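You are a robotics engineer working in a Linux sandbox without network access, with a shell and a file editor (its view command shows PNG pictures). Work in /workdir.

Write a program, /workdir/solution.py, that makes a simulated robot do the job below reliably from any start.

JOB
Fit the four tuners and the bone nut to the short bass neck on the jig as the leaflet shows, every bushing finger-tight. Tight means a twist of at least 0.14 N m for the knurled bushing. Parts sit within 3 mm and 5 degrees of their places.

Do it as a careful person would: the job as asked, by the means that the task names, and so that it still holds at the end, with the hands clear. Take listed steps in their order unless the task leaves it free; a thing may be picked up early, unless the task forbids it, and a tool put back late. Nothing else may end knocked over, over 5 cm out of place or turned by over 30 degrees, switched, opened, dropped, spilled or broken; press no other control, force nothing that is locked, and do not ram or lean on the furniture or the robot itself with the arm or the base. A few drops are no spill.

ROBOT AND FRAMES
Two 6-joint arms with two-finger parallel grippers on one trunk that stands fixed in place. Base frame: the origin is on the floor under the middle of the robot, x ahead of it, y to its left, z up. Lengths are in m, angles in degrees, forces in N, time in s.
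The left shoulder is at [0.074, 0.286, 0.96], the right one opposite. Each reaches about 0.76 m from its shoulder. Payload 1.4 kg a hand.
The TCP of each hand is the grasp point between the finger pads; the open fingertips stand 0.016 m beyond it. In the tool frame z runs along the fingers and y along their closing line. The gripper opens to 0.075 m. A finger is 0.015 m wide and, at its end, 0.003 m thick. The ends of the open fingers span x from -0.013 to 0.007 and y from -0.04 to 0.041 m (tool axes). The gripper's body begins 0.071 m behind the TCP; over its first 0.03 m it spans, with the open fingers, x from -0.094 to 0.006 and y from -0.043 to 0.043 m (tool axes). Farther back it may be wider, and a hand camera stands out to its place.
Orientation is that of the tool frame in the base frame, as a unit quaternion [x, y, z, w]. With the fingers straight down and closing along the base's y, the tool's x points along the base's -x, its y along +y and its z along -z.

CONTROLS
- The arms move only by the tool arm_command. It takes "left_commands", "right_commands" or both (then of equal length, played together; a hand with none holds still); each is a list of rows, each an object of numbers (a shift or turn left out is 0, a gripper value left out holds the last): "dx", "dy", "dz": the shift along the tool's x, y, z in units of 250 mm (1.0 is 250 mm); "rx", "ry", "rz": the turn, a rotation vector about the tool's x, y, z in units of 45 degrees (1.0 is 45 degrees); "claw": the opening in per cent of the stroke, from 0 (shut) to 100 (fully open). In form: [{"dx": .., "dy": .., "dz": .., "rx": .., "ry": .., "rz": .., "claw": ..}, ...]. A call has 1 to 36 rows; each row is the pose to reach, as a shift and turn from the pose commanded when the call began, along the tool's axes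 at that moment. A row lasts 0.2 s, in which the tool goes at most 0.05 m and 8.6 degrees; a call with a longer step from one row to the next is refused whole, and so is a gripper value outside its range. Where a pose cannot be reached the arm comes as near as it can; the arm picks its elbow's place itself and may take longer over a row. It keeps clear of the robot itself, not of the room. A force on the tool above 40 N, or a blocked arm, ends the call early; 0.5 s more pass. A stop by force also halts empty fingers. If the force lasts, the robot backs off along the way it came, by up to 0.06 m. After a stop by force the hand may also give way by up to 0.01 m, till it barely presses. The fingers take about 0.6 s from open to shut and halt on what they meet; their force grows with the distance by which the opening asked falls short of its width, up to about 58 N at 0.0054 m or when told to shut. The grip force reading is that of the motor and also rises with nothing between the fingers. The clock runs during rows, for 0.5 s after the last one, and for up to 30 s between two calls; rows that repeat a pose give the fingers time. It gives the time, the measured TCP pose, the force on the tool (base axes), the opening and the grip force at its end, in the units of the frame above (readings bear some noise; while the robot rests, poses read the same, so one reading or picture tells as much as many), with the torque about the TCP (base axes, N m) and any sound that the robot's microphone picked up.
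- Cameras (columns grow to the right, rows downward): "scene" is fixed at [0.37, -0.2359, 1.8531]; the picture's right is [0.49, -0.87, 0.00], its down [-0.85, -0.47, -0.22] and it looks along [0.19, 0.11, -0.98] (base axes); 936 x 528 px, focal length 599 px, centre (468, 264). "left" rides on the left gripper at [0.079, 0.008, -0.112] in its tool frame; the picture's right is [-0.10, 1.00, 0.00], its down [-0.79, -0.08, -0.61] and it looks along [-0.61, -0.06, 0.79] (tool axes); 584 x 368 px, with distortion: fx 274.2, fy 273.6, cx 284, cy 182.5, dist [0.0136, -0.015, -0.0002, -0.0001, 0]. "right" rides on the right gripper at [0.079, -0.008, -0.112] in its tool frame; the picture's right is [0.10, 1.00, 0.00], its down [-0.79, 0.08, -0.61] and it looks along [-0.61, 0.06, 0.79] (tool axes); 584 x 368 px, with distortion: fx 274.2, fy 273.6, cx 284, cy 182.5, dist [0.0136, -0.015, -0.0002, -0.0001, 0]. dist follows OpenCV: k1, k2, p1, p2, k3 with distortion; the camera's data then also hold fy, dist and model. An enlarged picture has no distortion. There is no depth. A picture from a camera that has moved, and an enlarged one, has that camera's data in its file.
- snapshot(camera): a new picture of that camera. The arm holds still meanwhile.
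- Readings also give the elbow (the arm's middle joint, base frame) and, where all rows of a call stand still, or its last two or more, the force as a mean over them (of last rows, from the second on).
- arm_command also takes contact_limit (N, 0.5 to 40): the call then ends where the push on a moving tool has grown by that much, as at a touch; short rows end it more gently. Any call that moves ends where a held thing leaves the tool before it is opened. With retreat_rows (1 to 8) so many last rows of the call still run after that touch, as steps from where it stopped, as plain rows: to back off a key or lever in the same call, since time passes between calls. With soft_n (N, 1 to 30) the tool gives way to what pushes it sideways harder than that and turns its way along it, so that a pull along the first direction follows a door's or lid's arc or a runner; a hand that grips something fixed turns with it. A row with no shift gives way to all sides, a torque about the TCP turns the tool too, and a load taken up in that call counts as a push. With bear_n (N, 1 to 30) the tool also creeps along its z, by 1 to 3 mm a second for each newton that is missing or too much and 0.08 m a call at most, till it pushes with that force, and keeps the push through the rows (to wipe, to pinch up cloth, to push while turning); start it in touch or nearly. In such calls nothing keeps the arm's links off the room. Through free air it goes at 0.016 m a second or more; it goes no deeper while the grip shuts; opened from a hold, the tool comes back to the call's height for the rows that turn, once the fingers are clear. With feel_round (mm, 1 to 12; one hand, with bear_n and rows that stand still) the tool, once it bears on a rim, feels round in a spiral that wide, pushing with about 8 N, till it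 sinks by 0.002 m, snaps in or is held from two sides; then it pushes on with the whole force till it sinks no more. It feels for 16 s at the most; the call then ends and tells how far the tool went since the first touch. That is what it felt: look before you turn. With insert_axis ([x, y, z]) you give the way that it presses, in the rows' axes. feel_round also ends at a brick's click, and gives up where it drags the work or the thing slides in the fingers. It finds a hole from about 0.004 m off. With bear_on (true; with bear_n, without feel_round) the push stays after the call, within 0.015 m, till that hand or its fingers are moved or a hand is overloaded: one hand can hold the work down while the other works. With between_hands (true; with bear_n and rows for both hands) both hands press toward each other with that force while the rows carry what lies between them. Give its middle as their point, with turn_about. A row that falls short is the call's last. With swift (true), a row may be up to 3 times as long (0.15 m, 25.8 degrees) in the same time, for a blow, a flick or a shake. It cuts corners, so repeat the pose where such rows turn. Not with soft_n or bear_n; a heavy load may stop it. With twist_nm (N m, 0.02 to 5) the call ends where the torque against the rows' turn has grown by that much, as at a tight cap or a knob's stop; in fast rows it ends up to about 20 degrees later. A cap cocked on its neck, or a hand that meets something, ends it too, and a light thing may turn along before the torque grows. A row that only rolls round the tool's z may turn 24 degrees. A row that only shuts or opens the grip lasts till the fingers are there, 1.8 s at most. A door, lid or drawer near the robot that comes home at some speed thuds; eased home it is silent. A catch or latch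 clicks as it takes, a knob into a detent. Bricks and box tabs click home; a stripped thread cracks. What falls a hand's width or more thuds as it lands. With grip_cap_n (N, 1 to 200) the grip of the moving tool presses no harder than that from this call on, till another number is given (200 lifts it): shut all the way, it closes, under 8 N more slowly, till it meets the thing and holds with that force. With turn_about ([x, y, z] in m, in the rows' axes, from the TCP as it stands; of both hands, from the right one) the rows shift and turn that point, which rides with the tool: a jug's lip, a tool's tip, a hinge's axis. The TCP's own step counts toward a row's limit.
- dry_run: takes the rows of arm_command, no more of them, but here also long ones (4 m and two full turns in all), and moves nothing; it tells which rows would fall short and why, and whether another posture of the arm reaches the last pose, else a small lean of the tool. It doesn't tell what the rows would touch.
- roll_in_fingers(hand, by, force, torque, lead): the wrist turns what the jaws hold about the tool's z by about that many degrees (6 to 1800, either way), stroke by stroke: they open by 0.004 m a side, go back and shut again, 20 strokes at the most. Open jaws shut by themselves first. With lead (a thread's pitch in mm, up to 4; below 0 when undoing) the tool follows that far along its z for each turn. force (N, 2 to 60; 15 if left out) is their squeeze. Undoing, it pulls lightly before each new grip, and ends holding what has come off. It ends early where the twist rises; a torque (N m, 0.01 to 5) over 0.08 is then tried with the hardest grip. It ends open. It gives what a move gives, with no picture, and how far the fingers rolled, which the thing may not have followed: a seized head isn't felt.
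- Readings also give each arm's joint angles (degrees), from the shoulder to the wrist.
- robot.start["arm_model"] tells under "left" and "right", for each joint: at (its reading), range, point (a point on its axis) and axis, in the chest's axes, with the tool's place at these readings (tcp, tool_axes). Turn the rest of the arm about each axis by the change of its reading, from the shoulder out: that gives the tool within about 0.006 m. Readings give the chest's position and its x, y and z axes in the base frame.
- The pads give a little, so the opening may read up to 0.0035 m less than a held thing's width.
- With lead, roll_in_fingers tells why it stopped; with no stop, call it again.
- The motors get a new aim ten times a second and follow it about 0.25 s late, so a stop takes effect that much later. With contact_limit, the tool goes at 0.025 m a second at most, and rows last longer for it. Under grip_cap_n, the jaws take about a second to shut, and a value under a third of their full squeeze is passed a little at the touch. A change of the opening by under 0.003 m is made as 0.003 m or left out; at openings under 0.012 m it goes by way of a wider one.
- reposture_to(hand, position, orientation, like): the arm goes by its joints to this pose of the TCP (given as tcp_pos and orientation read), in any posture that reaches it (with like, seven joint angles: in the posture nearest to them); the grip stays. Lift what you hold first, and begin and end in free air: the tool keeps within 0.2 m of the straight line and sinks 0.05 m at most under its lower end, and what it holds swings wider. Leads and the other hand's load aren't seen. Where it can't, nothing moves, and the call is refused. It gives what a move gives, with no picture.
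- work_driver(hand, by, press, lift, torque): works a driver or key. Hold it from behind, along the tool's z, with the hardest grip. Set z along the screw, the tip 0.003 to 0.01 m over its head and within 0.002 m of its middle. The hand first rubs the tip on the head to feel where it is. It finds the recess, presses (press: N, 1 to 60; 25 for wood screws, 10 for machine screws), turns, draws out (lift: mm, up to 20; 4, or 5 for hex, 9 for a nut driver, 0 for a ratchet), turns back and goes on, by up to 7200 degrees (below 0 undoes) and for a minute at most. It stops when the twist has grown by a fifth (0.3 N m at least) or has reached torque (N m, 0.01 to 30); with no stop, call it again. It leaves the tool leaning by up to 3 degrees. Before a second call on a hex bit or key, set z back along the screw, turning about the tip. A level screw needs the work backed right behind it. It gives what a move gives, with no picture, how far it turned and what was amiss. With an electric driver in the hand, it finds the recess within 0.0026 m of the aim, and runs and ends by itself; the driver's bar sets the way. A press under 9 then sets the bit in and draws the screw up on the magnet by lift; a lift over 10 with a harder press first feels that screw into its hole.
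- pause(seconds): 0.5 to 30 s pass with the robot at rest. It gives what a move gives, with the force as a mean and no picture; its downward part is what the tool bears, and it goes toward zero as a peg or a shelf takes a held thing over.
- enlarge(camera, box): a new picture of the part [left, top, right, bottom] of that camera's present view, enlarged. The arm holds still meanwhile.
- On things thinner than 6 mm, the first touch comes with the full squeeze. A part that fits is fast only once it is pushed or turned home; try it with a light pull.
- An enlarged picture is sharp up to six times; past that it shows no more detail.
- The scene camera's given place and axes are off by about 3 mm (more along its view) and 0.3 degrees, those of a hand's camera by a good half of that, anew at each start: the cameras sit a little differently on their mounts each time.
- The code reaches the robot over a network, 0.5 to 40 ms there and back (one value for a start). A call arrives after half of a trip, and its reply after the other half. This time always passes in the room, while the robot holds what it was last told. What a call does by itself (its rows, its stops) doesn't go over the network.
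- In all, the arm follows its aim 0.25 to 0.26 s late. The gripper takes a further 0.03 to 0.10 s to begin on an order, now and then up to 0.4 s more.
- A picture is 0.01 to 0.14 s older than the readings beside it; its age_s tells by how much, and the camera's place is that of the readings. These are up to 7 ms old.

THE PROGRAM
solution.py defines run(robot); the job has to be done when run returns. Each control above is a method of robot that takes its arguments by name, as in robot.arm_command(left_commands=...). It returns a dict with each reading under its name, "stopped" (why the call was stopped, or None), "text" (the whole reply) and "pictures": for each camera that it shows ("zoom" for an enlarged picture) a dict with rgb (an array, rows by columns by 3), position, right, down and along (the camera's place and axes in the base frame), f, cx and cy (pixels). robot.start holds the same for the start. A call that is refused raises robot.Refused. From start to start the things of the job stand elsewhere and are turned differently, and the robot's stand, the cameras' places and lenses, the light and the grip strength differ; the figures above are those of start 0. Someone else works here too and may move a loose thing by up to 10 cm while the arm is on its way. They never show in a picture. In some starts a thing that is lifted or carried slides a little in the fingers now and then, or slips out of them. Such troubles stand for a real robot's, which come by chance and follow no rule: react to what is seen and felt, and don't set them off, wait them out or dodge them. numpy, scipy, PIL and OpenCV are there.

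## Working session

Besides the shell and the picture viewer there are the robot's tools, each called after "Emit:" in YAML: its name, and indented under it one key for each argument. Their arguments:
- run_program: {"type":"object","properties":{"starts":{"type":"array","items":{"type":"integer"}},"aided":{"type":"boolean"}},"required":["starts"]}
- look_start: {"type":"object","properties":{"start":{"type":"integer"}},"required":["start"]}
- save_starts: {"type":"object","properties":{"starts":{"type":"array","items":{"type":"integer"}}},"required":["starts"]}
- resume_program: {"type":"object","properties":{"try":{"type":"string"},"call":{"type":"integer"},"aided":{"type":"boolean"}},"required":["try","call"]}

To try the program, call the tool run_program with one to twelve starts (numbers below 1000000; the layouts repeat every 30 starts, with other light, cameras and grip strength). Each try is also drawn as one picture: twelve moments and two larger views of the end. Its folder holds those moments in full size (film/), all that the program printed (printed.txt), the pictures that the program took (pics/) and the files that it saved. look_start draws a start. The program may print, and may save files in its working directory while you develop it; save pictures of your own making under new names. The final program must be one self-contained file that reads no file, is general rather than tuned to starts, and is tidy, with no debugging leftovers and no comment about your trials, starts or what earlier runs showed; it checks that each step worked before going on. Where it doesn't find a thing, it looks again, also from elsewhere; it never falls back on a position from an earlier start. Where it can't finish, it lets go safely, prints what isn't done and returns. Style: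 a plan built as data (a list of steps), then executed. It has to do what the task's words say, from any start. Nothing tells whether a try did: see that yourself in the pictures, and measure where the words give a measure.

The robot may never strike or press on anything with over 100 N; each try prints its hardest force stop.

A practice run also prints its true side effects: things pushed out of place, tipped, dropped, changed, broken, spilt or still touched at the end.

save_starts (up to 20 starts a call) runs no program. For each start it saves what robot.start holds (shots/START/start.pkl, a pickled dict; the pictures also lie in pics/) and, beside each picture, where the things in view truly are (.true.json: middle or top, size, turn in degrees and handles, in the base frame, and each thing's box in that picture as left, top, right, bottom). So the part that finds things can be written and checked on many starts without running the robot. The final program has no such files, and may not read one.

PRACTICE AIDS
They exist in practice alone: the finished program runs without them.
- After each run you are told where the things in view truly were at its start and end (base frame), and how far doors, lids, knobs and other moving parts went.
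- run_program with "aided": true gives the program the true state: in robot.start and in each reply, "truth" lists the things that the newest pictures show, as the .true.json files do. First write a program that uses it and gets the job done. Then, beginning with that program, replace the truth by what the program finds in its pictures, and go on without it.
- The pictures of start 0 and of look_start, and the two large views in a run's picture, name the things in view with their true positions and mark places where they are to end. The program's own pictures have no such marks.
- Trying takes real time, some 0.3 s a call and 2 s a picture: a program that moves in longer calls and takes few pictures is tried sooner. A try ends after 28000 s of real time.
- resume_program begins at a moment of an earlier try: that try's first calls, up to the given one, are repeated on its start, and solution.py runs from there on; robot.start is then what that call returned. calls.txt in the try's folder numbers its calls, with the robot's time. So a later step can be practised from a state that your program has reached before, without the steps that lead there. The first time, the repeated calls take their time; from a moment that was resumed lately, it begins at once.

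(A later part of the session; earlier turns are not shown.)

```bash
cd /workdir; cat src/60_moves.py src/65_neck.py
```

```text
# ---------------------------------------------------------------- taking and placing

HOVER = 0.006
FACE, TIPS, THREADS = CORK_TOP + HEAD_FACE, BOARD + POST_TOP, BOARD + THREAD_TOP

# For each kind: where the first one goes on the jig, and how far off it may be seen there (mm).
SEATS = {
    "tuner": ((0, 0, BOARD), (3, 3, 3)),
    "neck": ((0, 0, CORK_TOP), (3, 3, 3)),
    "washer": ((0, 0, FACE), (3, 3, 6)),
    "bushing": ((0, 0, THREADS - 2.5), (3, 3, 6)),
    "nut": ((NECK_AXIS, SLOT, CORK_TOP + SLOT_FLOOR), (2.1, 1.3, 3)),
}

# Where a part is tried, one after the other (mm ahead and aside); the camera tells distance least well.
GROPING = ((-0.2, 0), (-2.2, 0), (1.8, 0), (-4.2, 0), (-1, 0.9), (-1, -0.9), (-6, 0), (3.5, 0))
NUT_GROPING = ((0.4, 0), (0.4, 0.4), (0.4, -0.4), (-0.4, 0), (1.2, 0), (0.4, 1), (0.4, -1), (-1, 0), (1.8, 0))


def seat(cell, kind, index):
    return cell.jig.pose @ shift(*np.multiply(SEATS[kind][0], MM)) @ shift(y=-PITCH * MM * index)


def locate(cell, arm, part):
    """Corrects a loose part's pose from the hand's camera; a washer on the rest's ridge goes with the rest."""
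    ridge = BENCH + RIDGE * MM
    rest = [t for t in cell.loose if t.kind == "rest" or (t.kind == "washer" and abs(t.place[2] - ridge) < 0.3 * MM)]
    sigma = spread(3, 0, 0, 1 if part in rest else 4 * (part.kind in PERIOD))
    return cell.refit(arm, [cell.look(arm)], rest if part in rest else [part], sigma) > 0.3


def shut(arm, hold):
    """Closes the fingers and tells whether they are as far apart as the part is wide."""
    arm.fingers(max(hold.width - 7, 0) * MM, 6, grip_cap_n=hold.force)
    return -3.5 < arm.width / MM - hold.width < 1.5


def reach(cell, arm, part, grip):
    """Brings the open fingers round a part; where trims do not get there, they come down on it from above."""
    def height():
        return -arm.miss(part.pose @ grip, PAD)[0][2]

    arm.rise(0.004 - height())
    locate(cell, arm, part)
    if arm.settle(part.pose @ grip, spread(1.2, 0.9, 1.5, 1.5), tries=8) < 8:
        return True
    for _ in range(3):
        arm.rise(0.01)
        locate(cell, arm, part)
        arm.settle(part.pose @ grip, spread(1.2, 3, 1.5, 1.5), hover=0.009)
        arm.press(height())
        if height() > 0.0015:
            arm.bear(height() + 0.001)
        if (np.abs(arm.miss(part.pose @ grip, PAD)[0]) < spread(3, 2.5, 3, 3)).all():
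            return True
    return False


def take(cell, part, leg):
    """Closes the fingers on a loose part and lifts it."""
    arm, grip = leg.arm, leg.grip
    cell.missed.append(part.pose @ grip)
    cell.travel(arm, arm.lifted(arm.solve(part.pose @ grip), 0.045), width=leg.hold.opening * MM)
    if not locate(cell, arm, part):
        raise Setback(f"the {part.kind} is not where it was")
    arm.settle(arm.pose(arm.lifted(arm.solve(part.pose @ grip), 0.045)), spread(2.5, 10, 2, 2))
    if not reach(cell, arm, part, grip):
        raise Setback(f"the hand does not get to the {part.kind}")
    if leg.hold.flush:
        arm.press(0.002 - arm.miss(part.pose @ grip, PAD)[0][2])
    if not shut(arm, leg.hold):
        raise Setback(f"the fingers missed the {part.kind}")
    if leg.hold.squares:
        squaring = np.r_[0, 0, 0, np.cross((part.pose @ grip)[:3, 1], arm.pose()[:3, 1])]
        part.pose = motion(squaring, part.place) @ part.pose
    cell.missed.pop()
    cell.loose.remove(part)
    arm.hold(part, MASS.get(part.kind, 0.0))
    arm.rise(0.02)


def inspect(cell, arm, anchors=None):
    """Looks where the hand is, and how the part sits in it."""
    part = arm.held
    if not arm.holding():
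        raise Setback(f"the {part.kind} has slipped out of the fingers")
    views, sigma = [cell.look(arm, anchors)], spread(1, 2, 2, 3 * (part.kind == "tuner"))
    if cell.refit(arm, views, [part], sigma) < 0.3:
        cell.refit(arm, views, [part], 3 * sigma, 0.45)


def hand_for(arm, leg, height, ahead=0.0, aside=0.0):
    """The hand's pose that has the held part that high over its goal, and off it ahead of the hand and aside."""
    across = (leg.goal @ leg.grip)[:3, 1]
    move = np.r_[ahead * np.cross(across, (0, 0, 1)) + aside * across + (0, 0, height), -leg.tilt * DEG * across]
    return motion(move, leg.goal[:3, 3]) @ leg.goal @ inverse(arm.grip)


def over_goal(arm, leg):
    return arm.held.place[2] - leg.goal[2, 3]


def line_up(cell, arm, leg, entry, tolerance, offset):
    """Looks and trims till a press will take the held part through its place's entry, that high over the goal."""
    steps = []
    for wider in (1, 1.2, 1.4, 1.6):
        inspect(cell, arm, list(cell.fitted.values()))
        steps.append(arm.settle(hand_for(arm, leg, entry, *offset), wider * tolerance, arm.grip[:3, 3], HOVER))
        if steps.count(TRIMS) > 1:
            raise Setback(f"something keeps the {arm.held.kind} from its place")
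        if not steps[-1]:
            return


def has_sunk(cell, arm, leg, height):
    """Whether the held part is less than that high over its goal, at once or after some coaxing.

    The nut is swayed into its slot, along which nothing centres it; the other parts are pushed harder.
    """
    nut = arm.held.kind == "nut"
    for coaxed in (False, True):
        if coaxed and nut:
            arm.sway(3)
        elif coaxed:
            arm.bear(0.008)
        inspect(cell, arm, list(cell.fitted.values()))
        if over_goal(arm, leg) < height:
            off = apply(inverse(leg.goal), arm.held.place)
            return abs(off[0]) < 0.0013 if nut else np.hypot(*off[:2]) < 0.009
    return False


def insert(cell, arm, leg, entry, depth, tolerance, offsets=GROPING):
    """Carries the held part over its place and presses it in through the entry, by that depth."""
    cell.travel(arm, arm.lifted(arm.solve(hand_for(arm, leg, entry)), 0.024))
    for offset in np.multiply(offsets, MM):
        line_up(cell, arm, leg, entry, tolerance, offset)
        arm.press(over_goal(arm, leg) - entry + depth, 0.004)
        if has_sunk(cell, arm, leg, entry - 0.55 * depth):
            return
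        arm.rise(0.008 + max(entry - over_goal(arm, leg), 0))
    raise Setback(f"the {arm.held.kind} does not go into its place")


def let_go(arm, width):
    """Stops pushing, and bearing a load, and opens the fingers."""
    way, arm.load = DOWN * (not arm.laden), NO_LOAD
    arm.send([arm.aim_for(arm.q, way)], hold=1)
    part, arm.held = arm.held, None
    arm.fingers(width * MM)
    return part


def accept(cell, part, index):
    """Counts a part as fitted if it is in its seat."""
    place = seat(cell, part.kind, index)
    off = gap(part.pose, place)
    if (np.abs(off[:3]) < np.multiply(SEATS[part.kind][1], MM)).all() and np.linalg.norm(off[3:]) < 4 * DEG:
        cell.loose.remove(part)
        part.pose, cell.fitted[part.kind, index] = place, part
    return part not in cell.loose


def is_bone(view, nut, neck):
    """Whether a nut is paler than the head; the floor of the empty slot has much the same outline."""
    spots = [apply(nut.pose, (0, 0, NUT_HIGH * MM)), apply(neck.pose, (-0.03, -0.15, HEAD_FACE * MM))]
    nut_blue, head_blue = view.colours(view.project(spots)[None], 2.0)[0, :, 2]
    return nut_blue > 1.35 * head_blue


def check_seat(cell, kind, index):
    """Looks from above whether a part sits in its seat; one that is only close to it stays loose."""
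    for arm in cell.arms:
        cell.park(arm)
    part, anchor = Thing(kind, seat(cell, kind, index)), cell.fitted.get(("neck", 0), cell.jig)
    view, others = cell.close_up(part.place), [t for t in cell.fitted.values() if t is not anchor] + [GROUND]
    fit = Fit([view], [anchor], others + [part], part.place, spread(2, 0, 0, 0.5), (10, 6, 3, 2))
    view.pose = inverse(fit.move) @ view.pose
    moves = grid(part.place, part.pose[:3, :3], (0.012, 0.004, 0, 0, 0, 0), (0.5 * MM,) * 6)
    fit = best_fit([view], [part], others + [anchor], part.place, spread(6, 0, 0, 2), moves, 2.5)
    cell.loose = [t for t in cell.loose if t.kind != kind or np.linalg.norm(t.place - part.place) > 0.02]
    if fit.quality < 0.47 or (kind == "nut" and not is_bone(view, part.moved(fit.move), anchor)):
        return False
    cell.loose.append(part.moved(fit.move))
    return accept(cell, cell.loose[-1], index)


def leave_fitted(cell, leg, index, height):
    """Lets go of the held part and lifts the hand; its camera, or else the scene's, has to show the part seated."""
    part = let_go(leg.arm, leg.hold.release)
    part.pose = seat(cell, part.kind, index)
    cell.loose.append(part)
    leg.arm.rise(height)
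    if part.kind != "nut":
        with contextlib.suppress(Setback):
            views = [cell.look(leg.arm, list(cell.fitted.values()))]
            sigma = spread(1, SEATS[part.kind][1][2] / 3, 1, 2 * (part.kind in PERIOD))
            if cell.refit(leg.arm, views, [part], sigma) > 0.35 and accept(cell, part, index):
                return
    if not check_seat(cell, part.kind, index):
        raise Setback(f"the {part.kind} does not sit in its place")


def withdraw(arm):
    """Draws the open fingers back along themselves, and lifts the hand."""
    arm.line(arm.pose() @ shift(z=-0.02))
    arm.rise(0.03)


def set_down(cell, arm, goal):
    """Puts the held part down, upright, at a free place."""
    cell.travel(arm, arm.lifted(arm.solve(goal @ inverse(arm.grip)), 0.02))
    with contextlib.suppress(Setback):
        inspect(cell, arm)
    arm.settle(goal @ inverse(arm.grip), spread(1.5, 15, 2, 4), arm.grip[:3, 3], 0.015, 5)
    arm.press(arm.held.place[2] - goal[2, 3], 0.002)
    part = let_go(arm, arm.width / MM + 16)
    part.pose = standing(*part.place[:2], heading(part.pose), goal[2, 3] - BENCH)
    cell.loose.append(part)
    withdraw(arm)


def choose(cell, parts, goal):
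    """The first of the parts that can be brought toward the goal, and its next carry."""
    for part in parts:
        leg = Planner(cell, part).leg(goal)
        if leg.cost < np.inf:
            return part, leg
    raise Setback(f"no arm can take the {parts[0].kind} where it has to go")


def fetch(cell, kind, goal):
    """Has an arm take a loose part of that kind, in a grip with which it can be fitted at the goal."""
    parts = cell.loose_parts(kind, goal)
    for _ in range(4):
        part, leg = choose(cell, parts, goal)
        if not cell.take_turn(leg.arm):
            part, leg = choose(cell, parts, goal)
            cell.take_turn(leg.arm)
        take(cell, part, leg)
        if leg.last:
            return leg.arm, leg
        set_down(cell, leg.arm, leg.goal)
        parts = [part]
    raise Setback(f"no grip was found for the {kind}")


def fit_tuner(cell, index):
    arm, leg = fetch(cell, "tuner", seat(cell, "tuner", index))
    insert(cell, arm, leg, (RIM - BOARD) * MM, (RIM - BOARD) * MM, spread(0.75, 3.5, 1.5, 1.2))
    leave_fitted(cell, leg, index, 0.04)
# ---------------------------------------------------------------- the neck

NECK_MIDDLE = np.array([NECK_AXIS - 1, -297.0, 16.0]) * MM
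HEAD_MIDDLE = np.array([0.0, -1.5 * PITCH, HEAD_BACK]) * MM
OVER_TIPS, OVER_THREADS = ((BOARD + top - CORK_TOP - HEAD_BACK) * MM for top in (POST_TOP, THREAD_TOP))


def neck_pinch(y, cant, lean):
    """The hand's pose on the neck, in its frame, and the width between the pads (mm).

    The closing line is canted, so that the far pad bears on the fretboard's edge and the near
    pad under the round back; the hand leans along the neck.
    """
    c, s = np.cos(cant * DEG), np.sin(cant * DEG)
    width = half_width(y) * c + (FRETBOARD - SLOT_FLOOR) * s + np.hypot(half_width(y) * c, 22 * s)
    edge = shift((NECK_AXIS + half_width(y)) * MM, y * MM, FRETBOARD * MM) @ turn("y", -cant)
    depth = 6 + 0.4 * max(0, 20 - cant)
    return edge @ shift(-width / 2 * MM) @ pinch(np.copysign(90, lean), abs(lean), -depth), width


def neck_over(goal, height, roll=0.0, pitch=0.0):
    """The neck with its head that high over its goal, and rolled and pitched about the head."""
    return goal @ shift(*HEAD_MIDDLE) @ shift(z=height) @ turn("y", -roll) @ turn("x", pitch) @ shift(*-HEAD_MIDDLE)


def neck_leg(cell, neck, goal):
    """The best grip for the neck; where the arm falls short, the neck is carried rolled a little."""
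    around, own = cell.relief(0.003, neck), Relief([neck], 0.004)
    best = Leg(np.inf)
    for arm, y, cant, lean in itertools.product(cell.arms, range(-330, -265, 15), range(0, 29, 2), range(-45, 50, 10)):
        grip, width = neck_pinch(y, cant, lean)
        hand, skin = neck.pose @ grip, hand_skin(round(width + 10) * MM)
        cost = ((y - NECK_MIDDLE[1] / MM) / 30) ** 2 + (cant / 22) ** 2 + (lean / 50) ** 2
        if cost > best.cost or cost + strain(arm, hand) >= best.cost:
            continue
        if around.headroom(apply(hand, skin)) < MM or own.headroom(apply(hand, skin[skin[:, 2] < -0.05])) < MM:
            continue
        cost += strain(arm, hand) + strain(arm, shift(z=0.07) @ hand)
        for roll in range(0, 15, 2):
            hands = [neck_over(goal, height, roll) @ grip for height in (OVER_TIPS + 0.01, OVER_THREADS * (roll > 2))]
            total = cost + (roll / 6) ** 2 + sum(strain(arm, hand) for hand in hands) / 2
            if total < best.cost and around.headroom(apply(hands[1], skin)) > MM:
                best = Leg(total, arm, Hold(width - 0.5, width + 12, width + 14, 200), grip, goal, roll)
    if best.cost == np.inf:
        raise Setback("no arm can take the neck to the jig")
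    return best


def take_neck(cell, neck, leg):
    arm, inward = leg.arm, leg.grip[:3, 2] * [1, 0, 1]

    def short_of_grip(distance):
        return neck.pose @ shift(*(-distance * inward / np.linalg.norm(inward))) @ leg.grip

    cell.travel(arm, arm.solve(short_of_grip(0.05)), width=leg.hold.opening * MM)
    if cell.refit(arm, [cell.look(arm)], [neck], spread(1, 0, 0, 0.2)) < 0.3:
        raise Setback("the neck is not where it was")
    arm.line(short_of_grip(0.025))
    arm.settle(short_of_grip(0.025), spread(2, 3, 2, 2))
    arm.line(short_of_grip(0.003))
    cell.look(arm)
    arm.settle(short_of_grip(0), spread(1.5, 1, 1.5, 1.2))
    arm.fingers(0, 6, grip_cap_n=200)
    if abs(arm.width / MM - leg.hold.width + 1) > 4:
        raise Setback("the fingers missed the neck")
    cell.loose.remove(neck)
    arm.hold(neck, MASS["neck"], NECK_MIDDLE)


def inspect_neck(cell, arm, sigma=spread(1, 1.5, 1, 0.4)):
    """Looks how the neck lies in the fingers, and tells how high its head is over its seat."""
    views = [cell.look(arm, list(cell.fitted.values())), cell.close_up(apply(arm.held.pose, HEAD_MIDDLE))]
    if cell.refit(arm, views, [arm.held], sigma) < 0.3:
        raise Setback("the neck is not seen in the fingers")
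    return apply(arm.held.pose, HEAD_MIDDLE)[2] - BENCH - (CORK_TOP + HEAD_BACK) * MM


def thread_neck(cell, arm, leg):
    """Starts the head's holes on the four posts."""
    for _ in range(4):
        for wider in (1, 1.1, 1.2, 1.4, 1.6):
            inspect_neck(cell, arm)
            entry = neck_over(leg.goal, OVER_TIPS - 0.003, leg.tilt, 1.0) @ inverse(arm.grip)
            if not arm.settle(entry, wider * spread(0.9, 5, 1.5, 0.5), apply(arm.grip, HEAD_MIDDLE), 0.013, 5):
                break
        arm.press(apply(arm.held.pose, HEAD_MIDDLE)[2] - apply(entry @ arm.grip, HEAD_MIDDLE)[2] + 0.01)
        depth = OVER_TIPS - inspect_neck(cell, arm)
        if 0.001 < depth < 0.006:
            arm.bear(0.006)
            depth = OVER_TIPS - inspect_neck(cell, arm)
        if depth > 0.005:
            return
        arm.rise(0.02)
    raise Setback("the neck does not go over the posts")


def leave_neck(cell, arm, leg):
    """Opens the fingers and draws them off the neck the way they came."""
    inward = arm.pose()[:3, 2] * [1, 0, 1]
    neck = let_go(arm, leg.hold.release)
    neck.pose = leg.goal
    cell.loose.append(neck)
    arm.line(shift(*(-0.05 * inward / np.linalg.norm(inward))) @ arm.pose())


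def fit_neck(cell, index):
    goal = seat(cell, "neck", index)
    neck = cell.loose_parts("neck", goal)[0]
    leg = neck_leg(cell, neck, goal)
    if not cell.take_turn(leg.arm):
        leg = neck_leg(cell, neck, goal)
        cell.take_turn(leg.arm)
    arm, lying = leg.arm, neck.pose
    take_neck(cell, neck, leg)
    for height in (0.025, CORK_TOP * MM + OVER_TIPS + 0.02):
        arm.line(shift(z=height) @ lying @ inverse(arm.grip))
        inspect_neck(cell, arm, spread(2, 3, 3, 1))
    arm.line(neck_over(goal, OVER_TIPS + 0.022, leg.tilt, 1.0) @ inverse(arm.grip))
    thread_neck(cell, arm, leg)
    if leg.tilt <= 2:
        arm.rise(-inspect_neck(cell, arm), pace=0.2)
        inspect_neck(cell, arm)
    leave_neck(cell, arm, leg)
    if not check_seat(cell, "neck", index):
        raise Setback("the neck does not sit in its place")
```

```bash
cd /workdir; cat src/70_rings.py src/90_plan.py; cat dev/dbg.py dev/e16.py dev/e11.py dev/build.py
```

```text
# ---------------------------------------------------------------- washers, bushings and the nut

KNURL = HOLDS["bushing"][0]

# The twist that counts as tight, and the most that the joints' friction adds to its reading (N m).
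TIGHT, FRICTION = 0.14, 0.1


def thread_on(cell, kind, index, lift):
    """Takes a ring, lowers it over a post to that far above its seat and lets it go."""
    goal = shift(z=lift) @ seat(cell, kind, index)
    arm, leg = fetch(cell, kind, goal)
    tips, threads = (BENCH + height * MM - goal[2, 3] for height in (TIPS, THREADS))
    insert(cell, arm, leg, tips, 0.006, spread(0.9, 3.5, 2.5, 4))
    arm.rise(-over_goal(arm, leg) - 0.002)
    if not has_sunk(cell, arm, leg, threads + 0.004):
        raise Setback(f"the {kind} does not go down its post")
    leave_fitted(cell, leg, index, 0.03)


def fit_washer(cell, index):
    thread_on(cell, "washer", index, 0.005)


def fit_bushing(cell, index):
    thread_on(cell, "bushing", index, 0)


def sweep(cell, arm, bushing, home):
    """The lean and the headings of the widest clockwise swing round a bushing; it has to begin at ease."""
    costs = np.roll(Planner(cell, bushing).costs(arm, home, KNURL, KNURL.release), len(YAWS) // 2, 0)
    swings = [(0, 0, 0, 0)]
    for (lean, *_), column in zip(KNURL.grips, costs.T):
        for free, run in itertools.groupby(zip(YAWS[::-1] - 180, column[::-1]), lambda entry: entry[1] < 3.5):
            run = np.array(list(itertools.dropwhile(lambda entry: entry[1] > 2.7, run)))
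            if free and len(run):
                swings.append((len(run) - run[:, 1].mean(), lean, run[0, 0], run[-1, 0]))
    return max(swings)


class Spanner:
    """Turns a bushing stroke by stroke, with the leaning hand swinging round the post."""

    def __init__(self, cell, index):
        self.cell, self.bushing, self.trim = cell, cell.fitted["bushing", index], np.zeros(3)
        self.home = seat(cell, "washer", index) @ shift(z=WASHER_THICK * MM)
        swings = {arm: sweep(cell, arm, self.bushing, self.home) for arm in cell.arms}
        self.arm = max(swings, key=swings.get)
        _, lean, first, last = swings[self.arm]
        self.angle = first - last
        if self.angle < 30:
            raise Setback("no arm has room to turn the bushing")
        self.grips = [pinch(yaw, lean, KNURL.corners[0]) for yaw in np.linspace(first, last, int(self.angle / 7.2) + 2)]

    @property
    def height(self):
        """How high the bushing stands over the washer."""
        return self.bushing.place[2] - self.home[2, 3]

    def look(self):
        anchors = [thing for thing in self.cell.fitted.values() if thing is not self.bushing]
        view = self.cell.look(self.arm, anchors)
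        others = anchors + hand_parts(self.arm.pose(), self.arm.width) + [GROUND]
        guesses = [Thing("bushing", shift(z=z) @ self.home) for z in np.arange(0, 0.0075, MM)]
        fits = {guess: Fit([view], [guess], others, guess.place, spread(0.6, 2, 0.3, 0), (3, 1.5)) for guess in guesses}
        best = max(fits, key=lambda guess: fits[guess].quality)
        if fits[best].quality > 0.35:
            self.bushing.pose = shift(z=best.moved(fits[best].move).place[2] - self.home[2, 3]) @ self.home

    def swing(self, grips, trim=(0, 0, 0), **options):
        self.arm.follow([self.arm.solve(shift(*trim) @ self.bushing.pose @ grip) for grip in grips], **options)

    def straddle(self):
        """Lowers the open fingers round the bushing, in the middle of the swing."""
        arm, grip = self.arm, self.grips[len(self.grips) // 2]
        self.cell.take_turn(arm)
        self.cell.travel(arm, arm.lifted(arm.solve(self.bushing.pose @ grip), 0.028), width=KNURL.release * MM)
        self.look()
        arm.settle(shift(z=0.028) @ self.bushing.pose @ grip, spread(2.5, 10, 2, 3))
        arm.rise(apply(self.bushing.pose @ grip, PAD)[2] + 0.002 - apply(arm.pose(), PAD)[2])

    def lift_off(self):
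        self.arm.fingers(KNURL.release * MM)
        self.arm.rise(0.028)
        self.arm.find_aim()

    def swing_back(self):
        """Opens and goes back to the first grip; each miss there trims the swings that follow."""
        turns = [np.linalg.norm(gap(self.bushing.pose @ grip, self.arm.pose())[3:]) for grip in self.grips]
        grips = self.grips[max(np.argmin(turns) - 1, 0)::-1]
        for _ in range(5):
            self.swing(grips, self.trim, width=KNURL.release * MM, wait=2)
            self.look()
            miss = self.arm.miss(self.bushing.pose @ self.grips[0], PAD)[0][:3]
            near = np.abs(miss).max() < 0.003
            self.trim = np.clip(self.trim + (0.4 if near else 0.8) * miss, -0.01, 0.01)
            if near:
                return
            grips = self.grips[1:3] + self.grips[3::-1]
        raise Setback("the fingers do not get round the bushing")

    def stroke(self, force, length=None):
        """Swings clockwise with that grip; tells the twist felt at the end, or None if the fingers came off."""
        if self.arm.adrift:
            self.lift_off()
            self.straddle()
        self.swing_back()
        try:
            self.swing(self.grips[1:length], width=(KNURL.width - 7) * MM, wait=3, grip_cap_n=force)
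        except Halt:
            return None
        if self.arm.width < (KNURL.width - 3.5) * MM:
            return None
        return self.arm.moment[2] + np.cross(self.arm.pose()[:3, 3] - self.bushing.place, self.arm.force)[2]

    def is_tight(self):
        """Short strokes with the hardest grip, till the bushing has twice borne the twist or runs freely."""
        twists = []
        for length in (5, 4, 6, 3) * 2:
            twists.append(self.stroke(200, length) or TIGHT)
            if sum(twist > TIGHT + FRICTION for twist in twists) == 2:
                return True
            if max(twists) < 1.25 * FRICTION:
                break
        return False


def tighten(cell, index):
    """Runs a bushing down with long, light strokes and makes it tight with short, hard ones."""
    spanner, tight = Spanner(cell, index), False
    spanner.straddle()
    for _ in range(6 + int(3000 / spanner.angle)):
        free = spanner.stroke(KNURL.force) is not None
        spanner.bushing.pose = shift(z=-min(spanner.angle / 360 * MM, max(spanner.height, 0))) @ spanner.bushing.pose
        tight = (spanner.height < 0.3 * MM or not free) and spanner.is_tight()
        if tight:
            break
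    spanner.lift_off()
    spanner.look()
    if not tight or spanner.height > 1.2 * MM:
        raise Setback("the bushing is not tight on its washer")


def fit_nut(cell, index):
    depth, tolerance = (FRETBOARD - SLOT_FLOOR) * MM, np.array([1.0 * MM, 0.4 * MM, 3.5 * MM, 2 * DEG, 2 * DEG, DEG])
    arm, leg = fetch(cell, "nut", seat(cell, "nut", index))
    insert(cell, arm, leg, depth, depth, tolerance, NUT_GROPING)
    leave_fitted(cell, leg, index, 0.02)
# ---------------------------------------------------------------- the plan

Step = collections.namedtuple("Step", "name action index fits")
POSTS = range(4)
PLAN = ([Step(f"tuner {i + 1} in its pocket", fit_tuner, i, "tuner") for i in POSTS]
        + [Step("the neck over the posts", fit_neck, 0, "neck")]
        + [Step(f"washer {i + 1} on its post", fit_washer, i, "washer") for i in POSTS]
        + [step for i in POSTS for step in (Step(f"bushing {i + 1} on its post", fit_bushing, i, "bushing"),
                                            Step(f"bushing {i + 1} tight", tighten, i, None))]
        + [Step("the nut in its slot", fit_nut, 0, "nut")])
TRIES = 6


def stand_down(cell, arm):
    """Frees a hand after a setback: what it still holds goes back where it came from."""
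    if arm.aim is not None and arm.holding():
        set_down(cell, arm, arm.taken_from)
    elif arm.aim is not None and np.abs(arm.q - FOLDED).max() > 5:
        let_go(arm, min(arm.width / MM + 12, STROKE / MM))
        withdraw(arm)
    if arm.aim is not None:
        arm.find_aim()
    cell.park(arm)


def take_stock(cell, step):
    """Frees the hands and looks for everything anew, first in the seat that the step is to fill."""
    for arm in cell.arms:
        stand_down(cell, arm)
    cell.loose = []
    if cell.fitted and step.fits:
        check_seat(cell, step.fits, step.index)
    cell.survey()


def carry_out(cell, step):
    """Does a step, and tries again after a setback."""
    for attempt in range(TRIES):
        try:
            if attempt or not cell.fitted:
                take_stock(cell, step)
            if (step.fits, step.index) not in cell.fitted:
                step.action(cell, step.index)
            return True
        except (Setback, cell.robot.Refused) as trouble:
            print(f"{step.name}: {trouble}")
    return False


def run(robot):
    cell = Cell(robot)
    left = list(itertools.dropwhile(lambda step: carry_out(cell, step), PLAN))
    for arm in cell.arms:
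        with contextlib.suppress(Setback, robot.Refused):
            stand_down(cell, arm)
    print("Not done: " + "; ".join(step.name for step in left) if left else "The job is done.")
import pickle, time, copy, os, traceback
np.set_printoptions(linewidth=200, suppress=True, precision=1)
LOG = []
class Spy:
    def __init__(s, robot):
        s.r, s.n, s.t, s.truth, s.start, s.Refused, s.last = robot, 0, 0.0, None, robot.start, robot.Refused, robot.start
    def __getattr__(s, name):
        def call(**k):
            s.n += 1
            r = getattr(s.r, name)(**k)
            if "time_s" in r: s.t = r["time_s"]; s.last = r
            if r.get("truth"): s.truth = r["truth"]
            t = r.get("text", "")
            if r.get("stopped") or "sound" in t.lower() or "heard" in t.lower():
                P("  !", r.get("stopped"), [l for l in t.split("\n") if "sound" in l.lower() or "heard" in l.lower()])
            return r
        return call
SPY = None
def P(*a):
    print("[%d %.0fs]" % (SPY.n, SPY.t), *a, flush=True, file=OUT)
OUT = None
def six(g): return np.r_[g[:3] / MM, g[3:] / DEG]
def pack(view):
    return dict(jpg=cv2.imencode(".jpg", view.rgb, [1, 95])[1], pose=view.pose.copy(), focal=view.focal, centre=view.centre, bend=view.bend)
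def state(cell):
    ids = {id(t): k for k, t in cell.fitted.items()}
    return dict(scene_error=cell.scene_error.copy(), loose=[(t.kind, t.pose.copy()) for t in cell.loose], fitted={k: t.pose.copy() for k, t in cell.fitted.items()},
        arms=[dict({k: copy.deepcopy(v) for k, v in a.__dict__.items() if k not in ("robot", "held")}, held=a.held and a.held.kind) for a in cell.arms])
def restore(cell, st):
    cell.loose = [Thing(*t) for t in st["loose"]]; cell.scene_error = st.get("scene_error", np.eye(4))
    cell.fitted = {k: Thing(k[0], p) for k, p in st["fitted"].items()}
    for a, d in zip(cell.arms, st["arms"]):
        a.__dict__.update(copy.deepcopy(d)); a.adrift = d.get("adrift", False)
        if a.held: a.held = Thing(a.held, a.pose() @ a.grip)
def note(cell, tag, arm=None, view=None, **k):
    LOG.append(dict(tag=tag, n=SPY.n, t=SPY.t, arm=arm and arm.name, view=view and pack(view), state=state(cell), truth=SPY.truth, **k))
SENDS = []
def dump(): pickle.dump(LOG, open("log.pkl", "wb")); pickle.dump(SENDS, open("sends.pkl", "wb"))
_send = Arm.send
def send(self, aims, width=None, hold=2, pace=1.0, **k):
    import sys
    d = dict(n=SPY.n + 1, side=self.side, q0=self.q.copy(), r0=self.reading.copy(), aim0=self.aim.copy(), aims=np.array(aims), load=self.load, held=self.held and self.held.kind, by=[sys._getframe(i).f_code.co_name for i in (1, 2, 3)], bias=self.bias.copy(), pace=pace, hold=hold)
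    try: _send(self, aims, width, hold, pace, **k)
    except Halt:
        P("  HALT", SPY.last["text"].replace("\n", " | ")[:int(os.environ.get("HL", 260))]); raise
    SENDS.append(dict(d, q1=self.q.copy(), r1=self.reading.copy(), t=SPY.t, width=self.width, force=SPY.last[self.name + "_ft_force"], moment=SPY.last[self.name + "_moment"]))
Arm.send = send
def resume(robot, table):
    """table: [(run, call)]; picks the entry whose joint readings match the start."""
    cell = begin(robot)
    if os.getcwd().startswith("/tmp/mock"): return None
    import glob
    best = None
    for run, n in table:
        L = pickle.load(open(glob.glob("/workdir/runs/%s*/log.pkl" % run)[0], "rb")); e = [e for e in L if e["n"] == n][-1]
        d = max(np.abs(d["reading"] - a.reading).max() for d, a in zip(e["state"]["arms"], cell.arms)) + abs(e["t"] - robot.start["time_s"])
        if best is None or d < best[0]: best = d, run, n, e
    d, run, n, e = best
    restore(cell, e.get("after", e["state"])); SPY.n = n
    for a in cell.arms: a.read(robot.start)
    cell.scene = View(robot.snapshot(camera="scene")["pictures"]["scene"]); SPY.n += 1
    P("resumed", run, n, "off %.2f" % d); return cell
_look, _refit, _close_up, _settle, _learn = Cell.look, Cell.refit, Cell.close_up, Arm.settle, Arm.learn
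_Fit = Fit.__init__
LASTFIT = []
def fit_init(self, *a, **k):
    _Fit(self, *a, **k); LASTFIT[:] = [self]
Fit.__init__ = fit_init
def look(self, arm, *a, **k):
    before, t0, hv = arm.pose() , time.process_time(), self.hand_view
    seen = []
    self.hand_view = lambda arm: seen.append(hv(arm)) or seen[0]
    try:
        view = _look(self, arm, *a, **k)
    finally:
        del self.hand_view
        f = LASTFIT[0]
        P("look", arm.name[0], six(gap(arm.pose(), before)), "q %.2f n %d cpu %.1f" % (f.quality, f.count, time.process_time() - t0), "el %.0f/%.0f c %.0f" % (arm.reading[2], arm.q[2], (arm.errors[TOOL_SHIFT] - arm.offset_slope @ arm.errors[:6])[0] / MM))
        note(self, "look", arm, seen[0])
    return view
def refit(self, arm, views, things, *a, **k):
    thing = things[0]; before = thing.pose
    q = _refit(self, arm, views, things, *a, **k)
    P(" refit", thing.kind, six(gap(thing.pose, before)), "q %.2f n %d" % (q, LASTFIT[0].count), "at", (apply(inverse(self.jig.pose), thing.place)) / MM)
    if LOG and LOG[-1]["n"] == SPY.n: LOG[-1]["after"] = state(self)
    return q
def close_up(self, place):
    view = _close_up(self, place); note(self, "zoom", None, view); return view
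def settle(self, target, tolerance, point=PAD, hover=None, tries=TRIMS):
    m = self.miss(target, point, hover)[0]
    n = _settle(self, target, tolerance, point, hover, tries)
    P(" settle", six(m), *(("->", six(self.miss(target, point, hover)[0]), n, "steps", "FAILED" * (n == tries)) if n else ()))
    return n
Cell.look, Cell.refit, Cell.close_up, Arm.settle = look, refit, close_up, settle
def begin(robot):
    global SPY, OUT
    SPY = Spy(robot); OUT = None if os.getcwd().startswith("/tmp/mock") else open("log.txt", "w")
    return Cell(SPY)
_leg, _fingers, _press = Planner.leg, Arm.fingers, Arm.press
def leg(self, goal):
    t0 = time.process_time(); l = _leg(self, goal)
    if l.cost == np.inf: P("LEG none", self.part.kind, self.part.place, slant(self.part.pose)); return l
    def d(T): return "%.0f,%.0f y%.0f l%.0f" % (T[0, 3] / MM, T[1, 3] / MM, np.arctan2(-T[0, 1], T[1, 1]) / DEG, 180 - slant(T))
    P("LEG", self.part.kind, l.arm.name, d(self.part.pose @ l.grip), "->", d(l.goal @ l.grip), "w", l.hold.width, "tilt", l.tilt, "last" if l.last else "stage", "cost %.1f cpu %.1f" % (l.cost, time.process_time() - t0))
    return l
def fingers(self, width, *a, **k):
    self.mock_width = MOCKW[0]
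    _fingers(self, width, *a, **k); P(" fingers %.1f -> %.1f  %.0f N" % (width / MM, self.width / MM, SPY.last[self.name + "_grip_force"]))
def press(arm, *a, **k):
    b = arm.pose(); _press(arm, *a, **k); P(" press", six(gap(arm.pose(), b)), "of %.1f" % (a[0] / MM), "F", SPY.last[arm.name + "_ft_force"], "part", arm.held and (arm.held.place - [0, 0, BENCH]) / MM)
MOCKW = [0]
_take = take
def take(cell, part, leg):
    MOCKW[0] = leg.hold.width * MM
    return _take(cell, part, leg)
Planner.leg, Arm.fingers, Arm.press = leg, fingers, press

_neck_leg = neck_leg
def neck_leg(cell, neck, goal):
    t0 = time.process_time(); l = _neck_leg(cell, neck, goal); g = l.grip; MOCKW[0] = l.hold.width * MM
    P("LEG neck", l.arm.name, "y %.0f cant %.0f lean %.0f roll %d width %.1f cost %.1f cpu %.1f" % (apply(g, PAD)[1] / MM, np.arctan2(g[0, 2], -g[2, 2]) / DEG, np.arcsin(g[1, 2]) / DEG, l.tilt, l.hold.width, l.cost, time.process_time() - t0))
    return l
_inspect_neck = inspect_neck
def inspect_neck(cell, arm, *a):
    h = _inspect_neck(cell, arm, *a)
    seat = cell.jig.pose @ shift(z=CORK_TOP * MM) @ shift(*HEAD_MIDDLE)
    P("  head", six(gap(arm.held.pose @ shift(*HEAD_MIDDLE), seat)), "w %.1f" % (arm.width / MM), "F", SPY.last[arm.name + "_ft_force"], "lag", arm.aim - arm.reading)
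    return h

_stroke, _straddle, _back = Spanner.stroke, Spanner.straddle, Spanner.swing_back
def straddle(self):
    MOCKW[0] = self.arm.mock_width = 0.02
    g = self.grips
    P("SWEEP", self.arm.name, "lean %.0f yaw %.0f..%.0f" % (180 - slant(g[0]), *[np.arctan2(-T[0, 1], T[1, 1]) / DEG for T in (g[0], g[-1])]))
    _straddle(self)
def swing_back(self):
    n = SPY.n; _back(self); self.m0 = six(self.arm.miss(self.bushing.pose @ self.grips[0], PAD)[0])[:3], (SPY.n - n) // 2
def stroke(self, force, length=None):
    arm = self.arm
    r = _stroke(self, force, length)
    P("STROKE f%d" % force, "short" if length else "long", "w %.1f" % (arm.width / MM), "start", *self.m0, "trim", self.trim / MM, "end", six(arm.miss(self.bushing.pose @ self.grips[:length][-1], PAD)[0])[:3], "h %.1f" % (self.height / MM), "twist", r and "%.2f" % r)
    if os.getcwd().startswith("/tmp/mock") and force == 200 and self.height < 1e-4: return 0.3
    return r
Spanner.stroke, Spanner.straddle, Spanner.swing_back = stroke, straddle, swing_back
_carry_out, _survey, _run = carry_out, Cell.survey, run
def print(*a, flush=False, file=None):
    import builtins
    if file is None and OUT is not None: P("PRINT", *a)
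    builtins.print(*a, flush=flush, file=file)
def carry_out(cell, step):
    P("STEP", step.name); note(cell, "step", step=step.name)
    r = _carry_out(cell, step); dump(); return r
def survey(self):
    try: _survey(self)
    finally: P("SURVEY", collections.Counter(t.kind for t in self.loose).most_common())
Cell.survey = survey
_panorama = Cell.panorama
def panorama(self):
    v = _panorama(self); note(self, "panorama", None, v); return v
Cell.panorama = panorama
_cs, _acc = check_seat, accept
def check_seat(cell, kind, index):
    r = _cs(cell, kind, index); P("ABOVE", kind, r, "q %.2f n %d" % (LASTFIT[0].quality, LASTFIT[0].count)); return r
def accept(cell, part, index):
    g = six(gap(part.pose, seat(cell, part.kind, index))); r = _acc(cell, part, index); P(" accept", part.kind, g, r); return r
def run_from(cell, first=0, last=None, skip=()):
    try:
        left = list(itertools.dropwhile(lambda step: carry_out(cell, step), [s for s in PLAN[first:last] if s.action not in skip]))
        for arm in cell.arms:
            with contextlib.suppress(Setback, SPY.Refused): stand_down(cell, arm)
        P("LEFT", [s.name for s in left]); note(cell, "end")
    except Exception:
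        traceback.print_exc()
    dump()
def run(robot):
    run_from(begin(robot))
def run(robot):
    cell = begin(robot)
    which = int(abs(robot.start["right_tcp_pos"][0] + robot.start["left_tcp_pos"][1]) * 1e4) % 4
    PLAN[:] = [s for s in PLAN if s.action is not tighten or s.index == which]
    run_from(cell)
def run(robot):
    run_from(begin(robot), skip=(tighten,))
import glob,sys
s=''.join(open(f).read().rstrip('\n')+'\n\n\n' for f in sorted(glob.glob('/workdir/src/*.py')))
for extra in sys.argv[1:]: s+=open(extra).read()+'\n\n'
open('/workdir/solution.py','w').write(s.rstrip('\n')+'\n')
compile(s,'solution.py','exec');print('built',s.count('\n'),'lines')
```

```bash
cd /workdir; python dev/build.py dev/dbg.py dev/e16.py; timeout 500 python dev/mock.py 9 2>&1 | tail -40
```

```text
built 2181 lines
[296 707s] STROKE f20 long w 20.0 start [-0.  0. -0.] 0 trim [-1.  -1.9 -1. ] end [0.9 2.  1.6] h 0.5 twist -0.02
[298 714s] STROKE f20 long w 20.0 start [-0.  0. -0.] 0 trim [-1.  -1.9 -1. ] end [0.9 2.  1.6] h 0.3 twist -0.02
[300 720s] STROKE f200 short w 20.0 start [-0.  0. -0.] 0 trim [-1.  -1.9 -1. ] end [0.9 1.9 1.2] h 0.2 twist -0.02
[302 726s] STROKE f20 long w 20.0 start [-0.  0. -0.] 0 trim [-1.  -1.9 -1. ] end [0.9 2.  1.6] h 0.2 twist -0.02
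[304 732s] STROKE f200 short w 20.0 start [-0.  0. -0.] 0 trim [-1.  -1.9 -1. ] end [0.9 1.9 1.2] h 0.0 twist -0.02
[306 736s] STROKE f200 short w 20.0 start [-0.  0. -0.] 0 trim [-1.  -1.9 -1. ] end [0.9 1.9 1.2] h 0.0 twist -0.02
[307 738s]  fingers 34.0 -> 34.0  0 N
[308 739s] STEP the nut in its slot
[308 739s] LEG nut right 524,-106 y77 l12 -> 448,50 y-0 l12 w 4.8 tilt 0 stage cost 4.5 cpu 0.3
[310 752s]  settle [-1.1  2.2 -0.6  0.1  0.1  0.3]
[312 755s]  settle [-1.1  2.2 -3.9  0.1  0.2  0.3] -> [-0.   0.1  0.  -0.5 -0.2  0. ] 1 steps 
[313 757s]  fingers 0.0 -> 4.8  0 N
[316 762s]  settle [ 6.1  4.6 -6.1  1.  -1.4 -0.1] -> [ 0.1  0.1 -0.3  0.1 -0.  -0.1] 1 steps 
[317 764s]  press [ -4.7  -4.4 -17.3  -1.3   1.5  -0. ] of 15.3 F [0.7, -0.5, 0.3] part [447.7  49.   -2. ]
[319 767s]  fingers 20.8 -> 20.8  0 N
[321 770s] LEG nut left 441,49 y0 l52 -> 695,78 y0 l52 w 4.8 tilt 0.0 last cost 1.0 cpu 0.1
[323 783s]  settle [-1.  -0.8 -0.7  0.1  0.  -0. ]
[325 785s]  settle [-1.  -0.8 -3.8  0.1 -0.  -0. ] -> [-0.1 -0.1  0.   0.2 -0.3  0.2] 1 steps 
[326 787s]  fingers 0.0 -> 4.8  0 N
[329 793s]  settle [  5.8   0.8 -18.9  -0.5  -1.3   0.2] -> [ 0.5 -0.3  0.1 -0.8  0.2 -0.1] 1 steps 
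[329 793s]  settle [ 0.5 -0.3  0.1 -0.8  0.2 -0.1]
[330 795s]  press [ -3.    1.4 -14.8   0.5   1.2   0. ] of 10.9 F [0.7, 0.0, 0.0] part [699.3  79.5  44. ]
[332 797s]  settle [ 4.2 -1.5 -0.8 -1.2 -0.7 -0.1] -> [ 0.1  0.   0.2 -0.9  0.3  0. ] 1 steps 
[332 797s]  settle [ 0.1  0.   0.2 -0.9  0.3  0. ]
[333 799s]  press [ -3.    1.3 -14.6   0.5   1.2   0. ] of 10.8 F [0.7, 0.0, 0.0] part [699.7  79.6  44. ]
[335 802s]  settle [ 3.8 -2.3 -0.8 -1.3 -0.6  0. ] -> [-0.  -0.   0.5 -0.4  0.4 -0.4] 1 steps 
[335 802s]  settle [-0.  -0.   0.5 -0.4  0.4 -0.4]
[336 804s]  press [ -3.    1.3 -14.4   0.5   1.2   0. ] of 10.5 F [0.7, 0.0, 0.0] part [699.8  78.8  44. ]
[338 806s]  settle [ 2.9 -1.2 -0.8 -0.8 -0.6 -0.4] -> [ 0.  -0.   1.5 -0.5  0.2 -0.4] 1 steps 
[338 806s]  settle [ 0.  -0.   1.5 -0.5  0.2 -0.4]
[339 808s]  press [ -2.8   1.2 -13.3   0.5   1.1   0. ] of 9.5 F [0.7, 0.0, 0.0] part [699.   79.2  44. ]
[341 811s]  settle [ 5.3 -1.6 -0.8 -0.9 -0.8 -0.4] -> [ 0.1  0.   0.  -0.8  0.6 -0. ] 1 steps 
[341 811s]  settle [ 0.1  0.   0.  -0.8  0.6 -0. ]
[342 813s]  press [ -3.    1.4 -14.8   0.5   1.2   0. ] of 11.0 F [0.7, 0.0, 0.0] part [700.5  79.2  44. ]
[344 815s]  fingers 18.0 -> 18.0  0 N
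[345 816s]  accept nut [0. 0. 0. 0. 0. 0.] True
[345 816s] ABOVE nut True q 1.00 n 1
[347 818s]  fingers 30.0 -> 30.0  0 N
[350 828s] LEFT []
mock 9 sim 829 s, cpu 64 s
```

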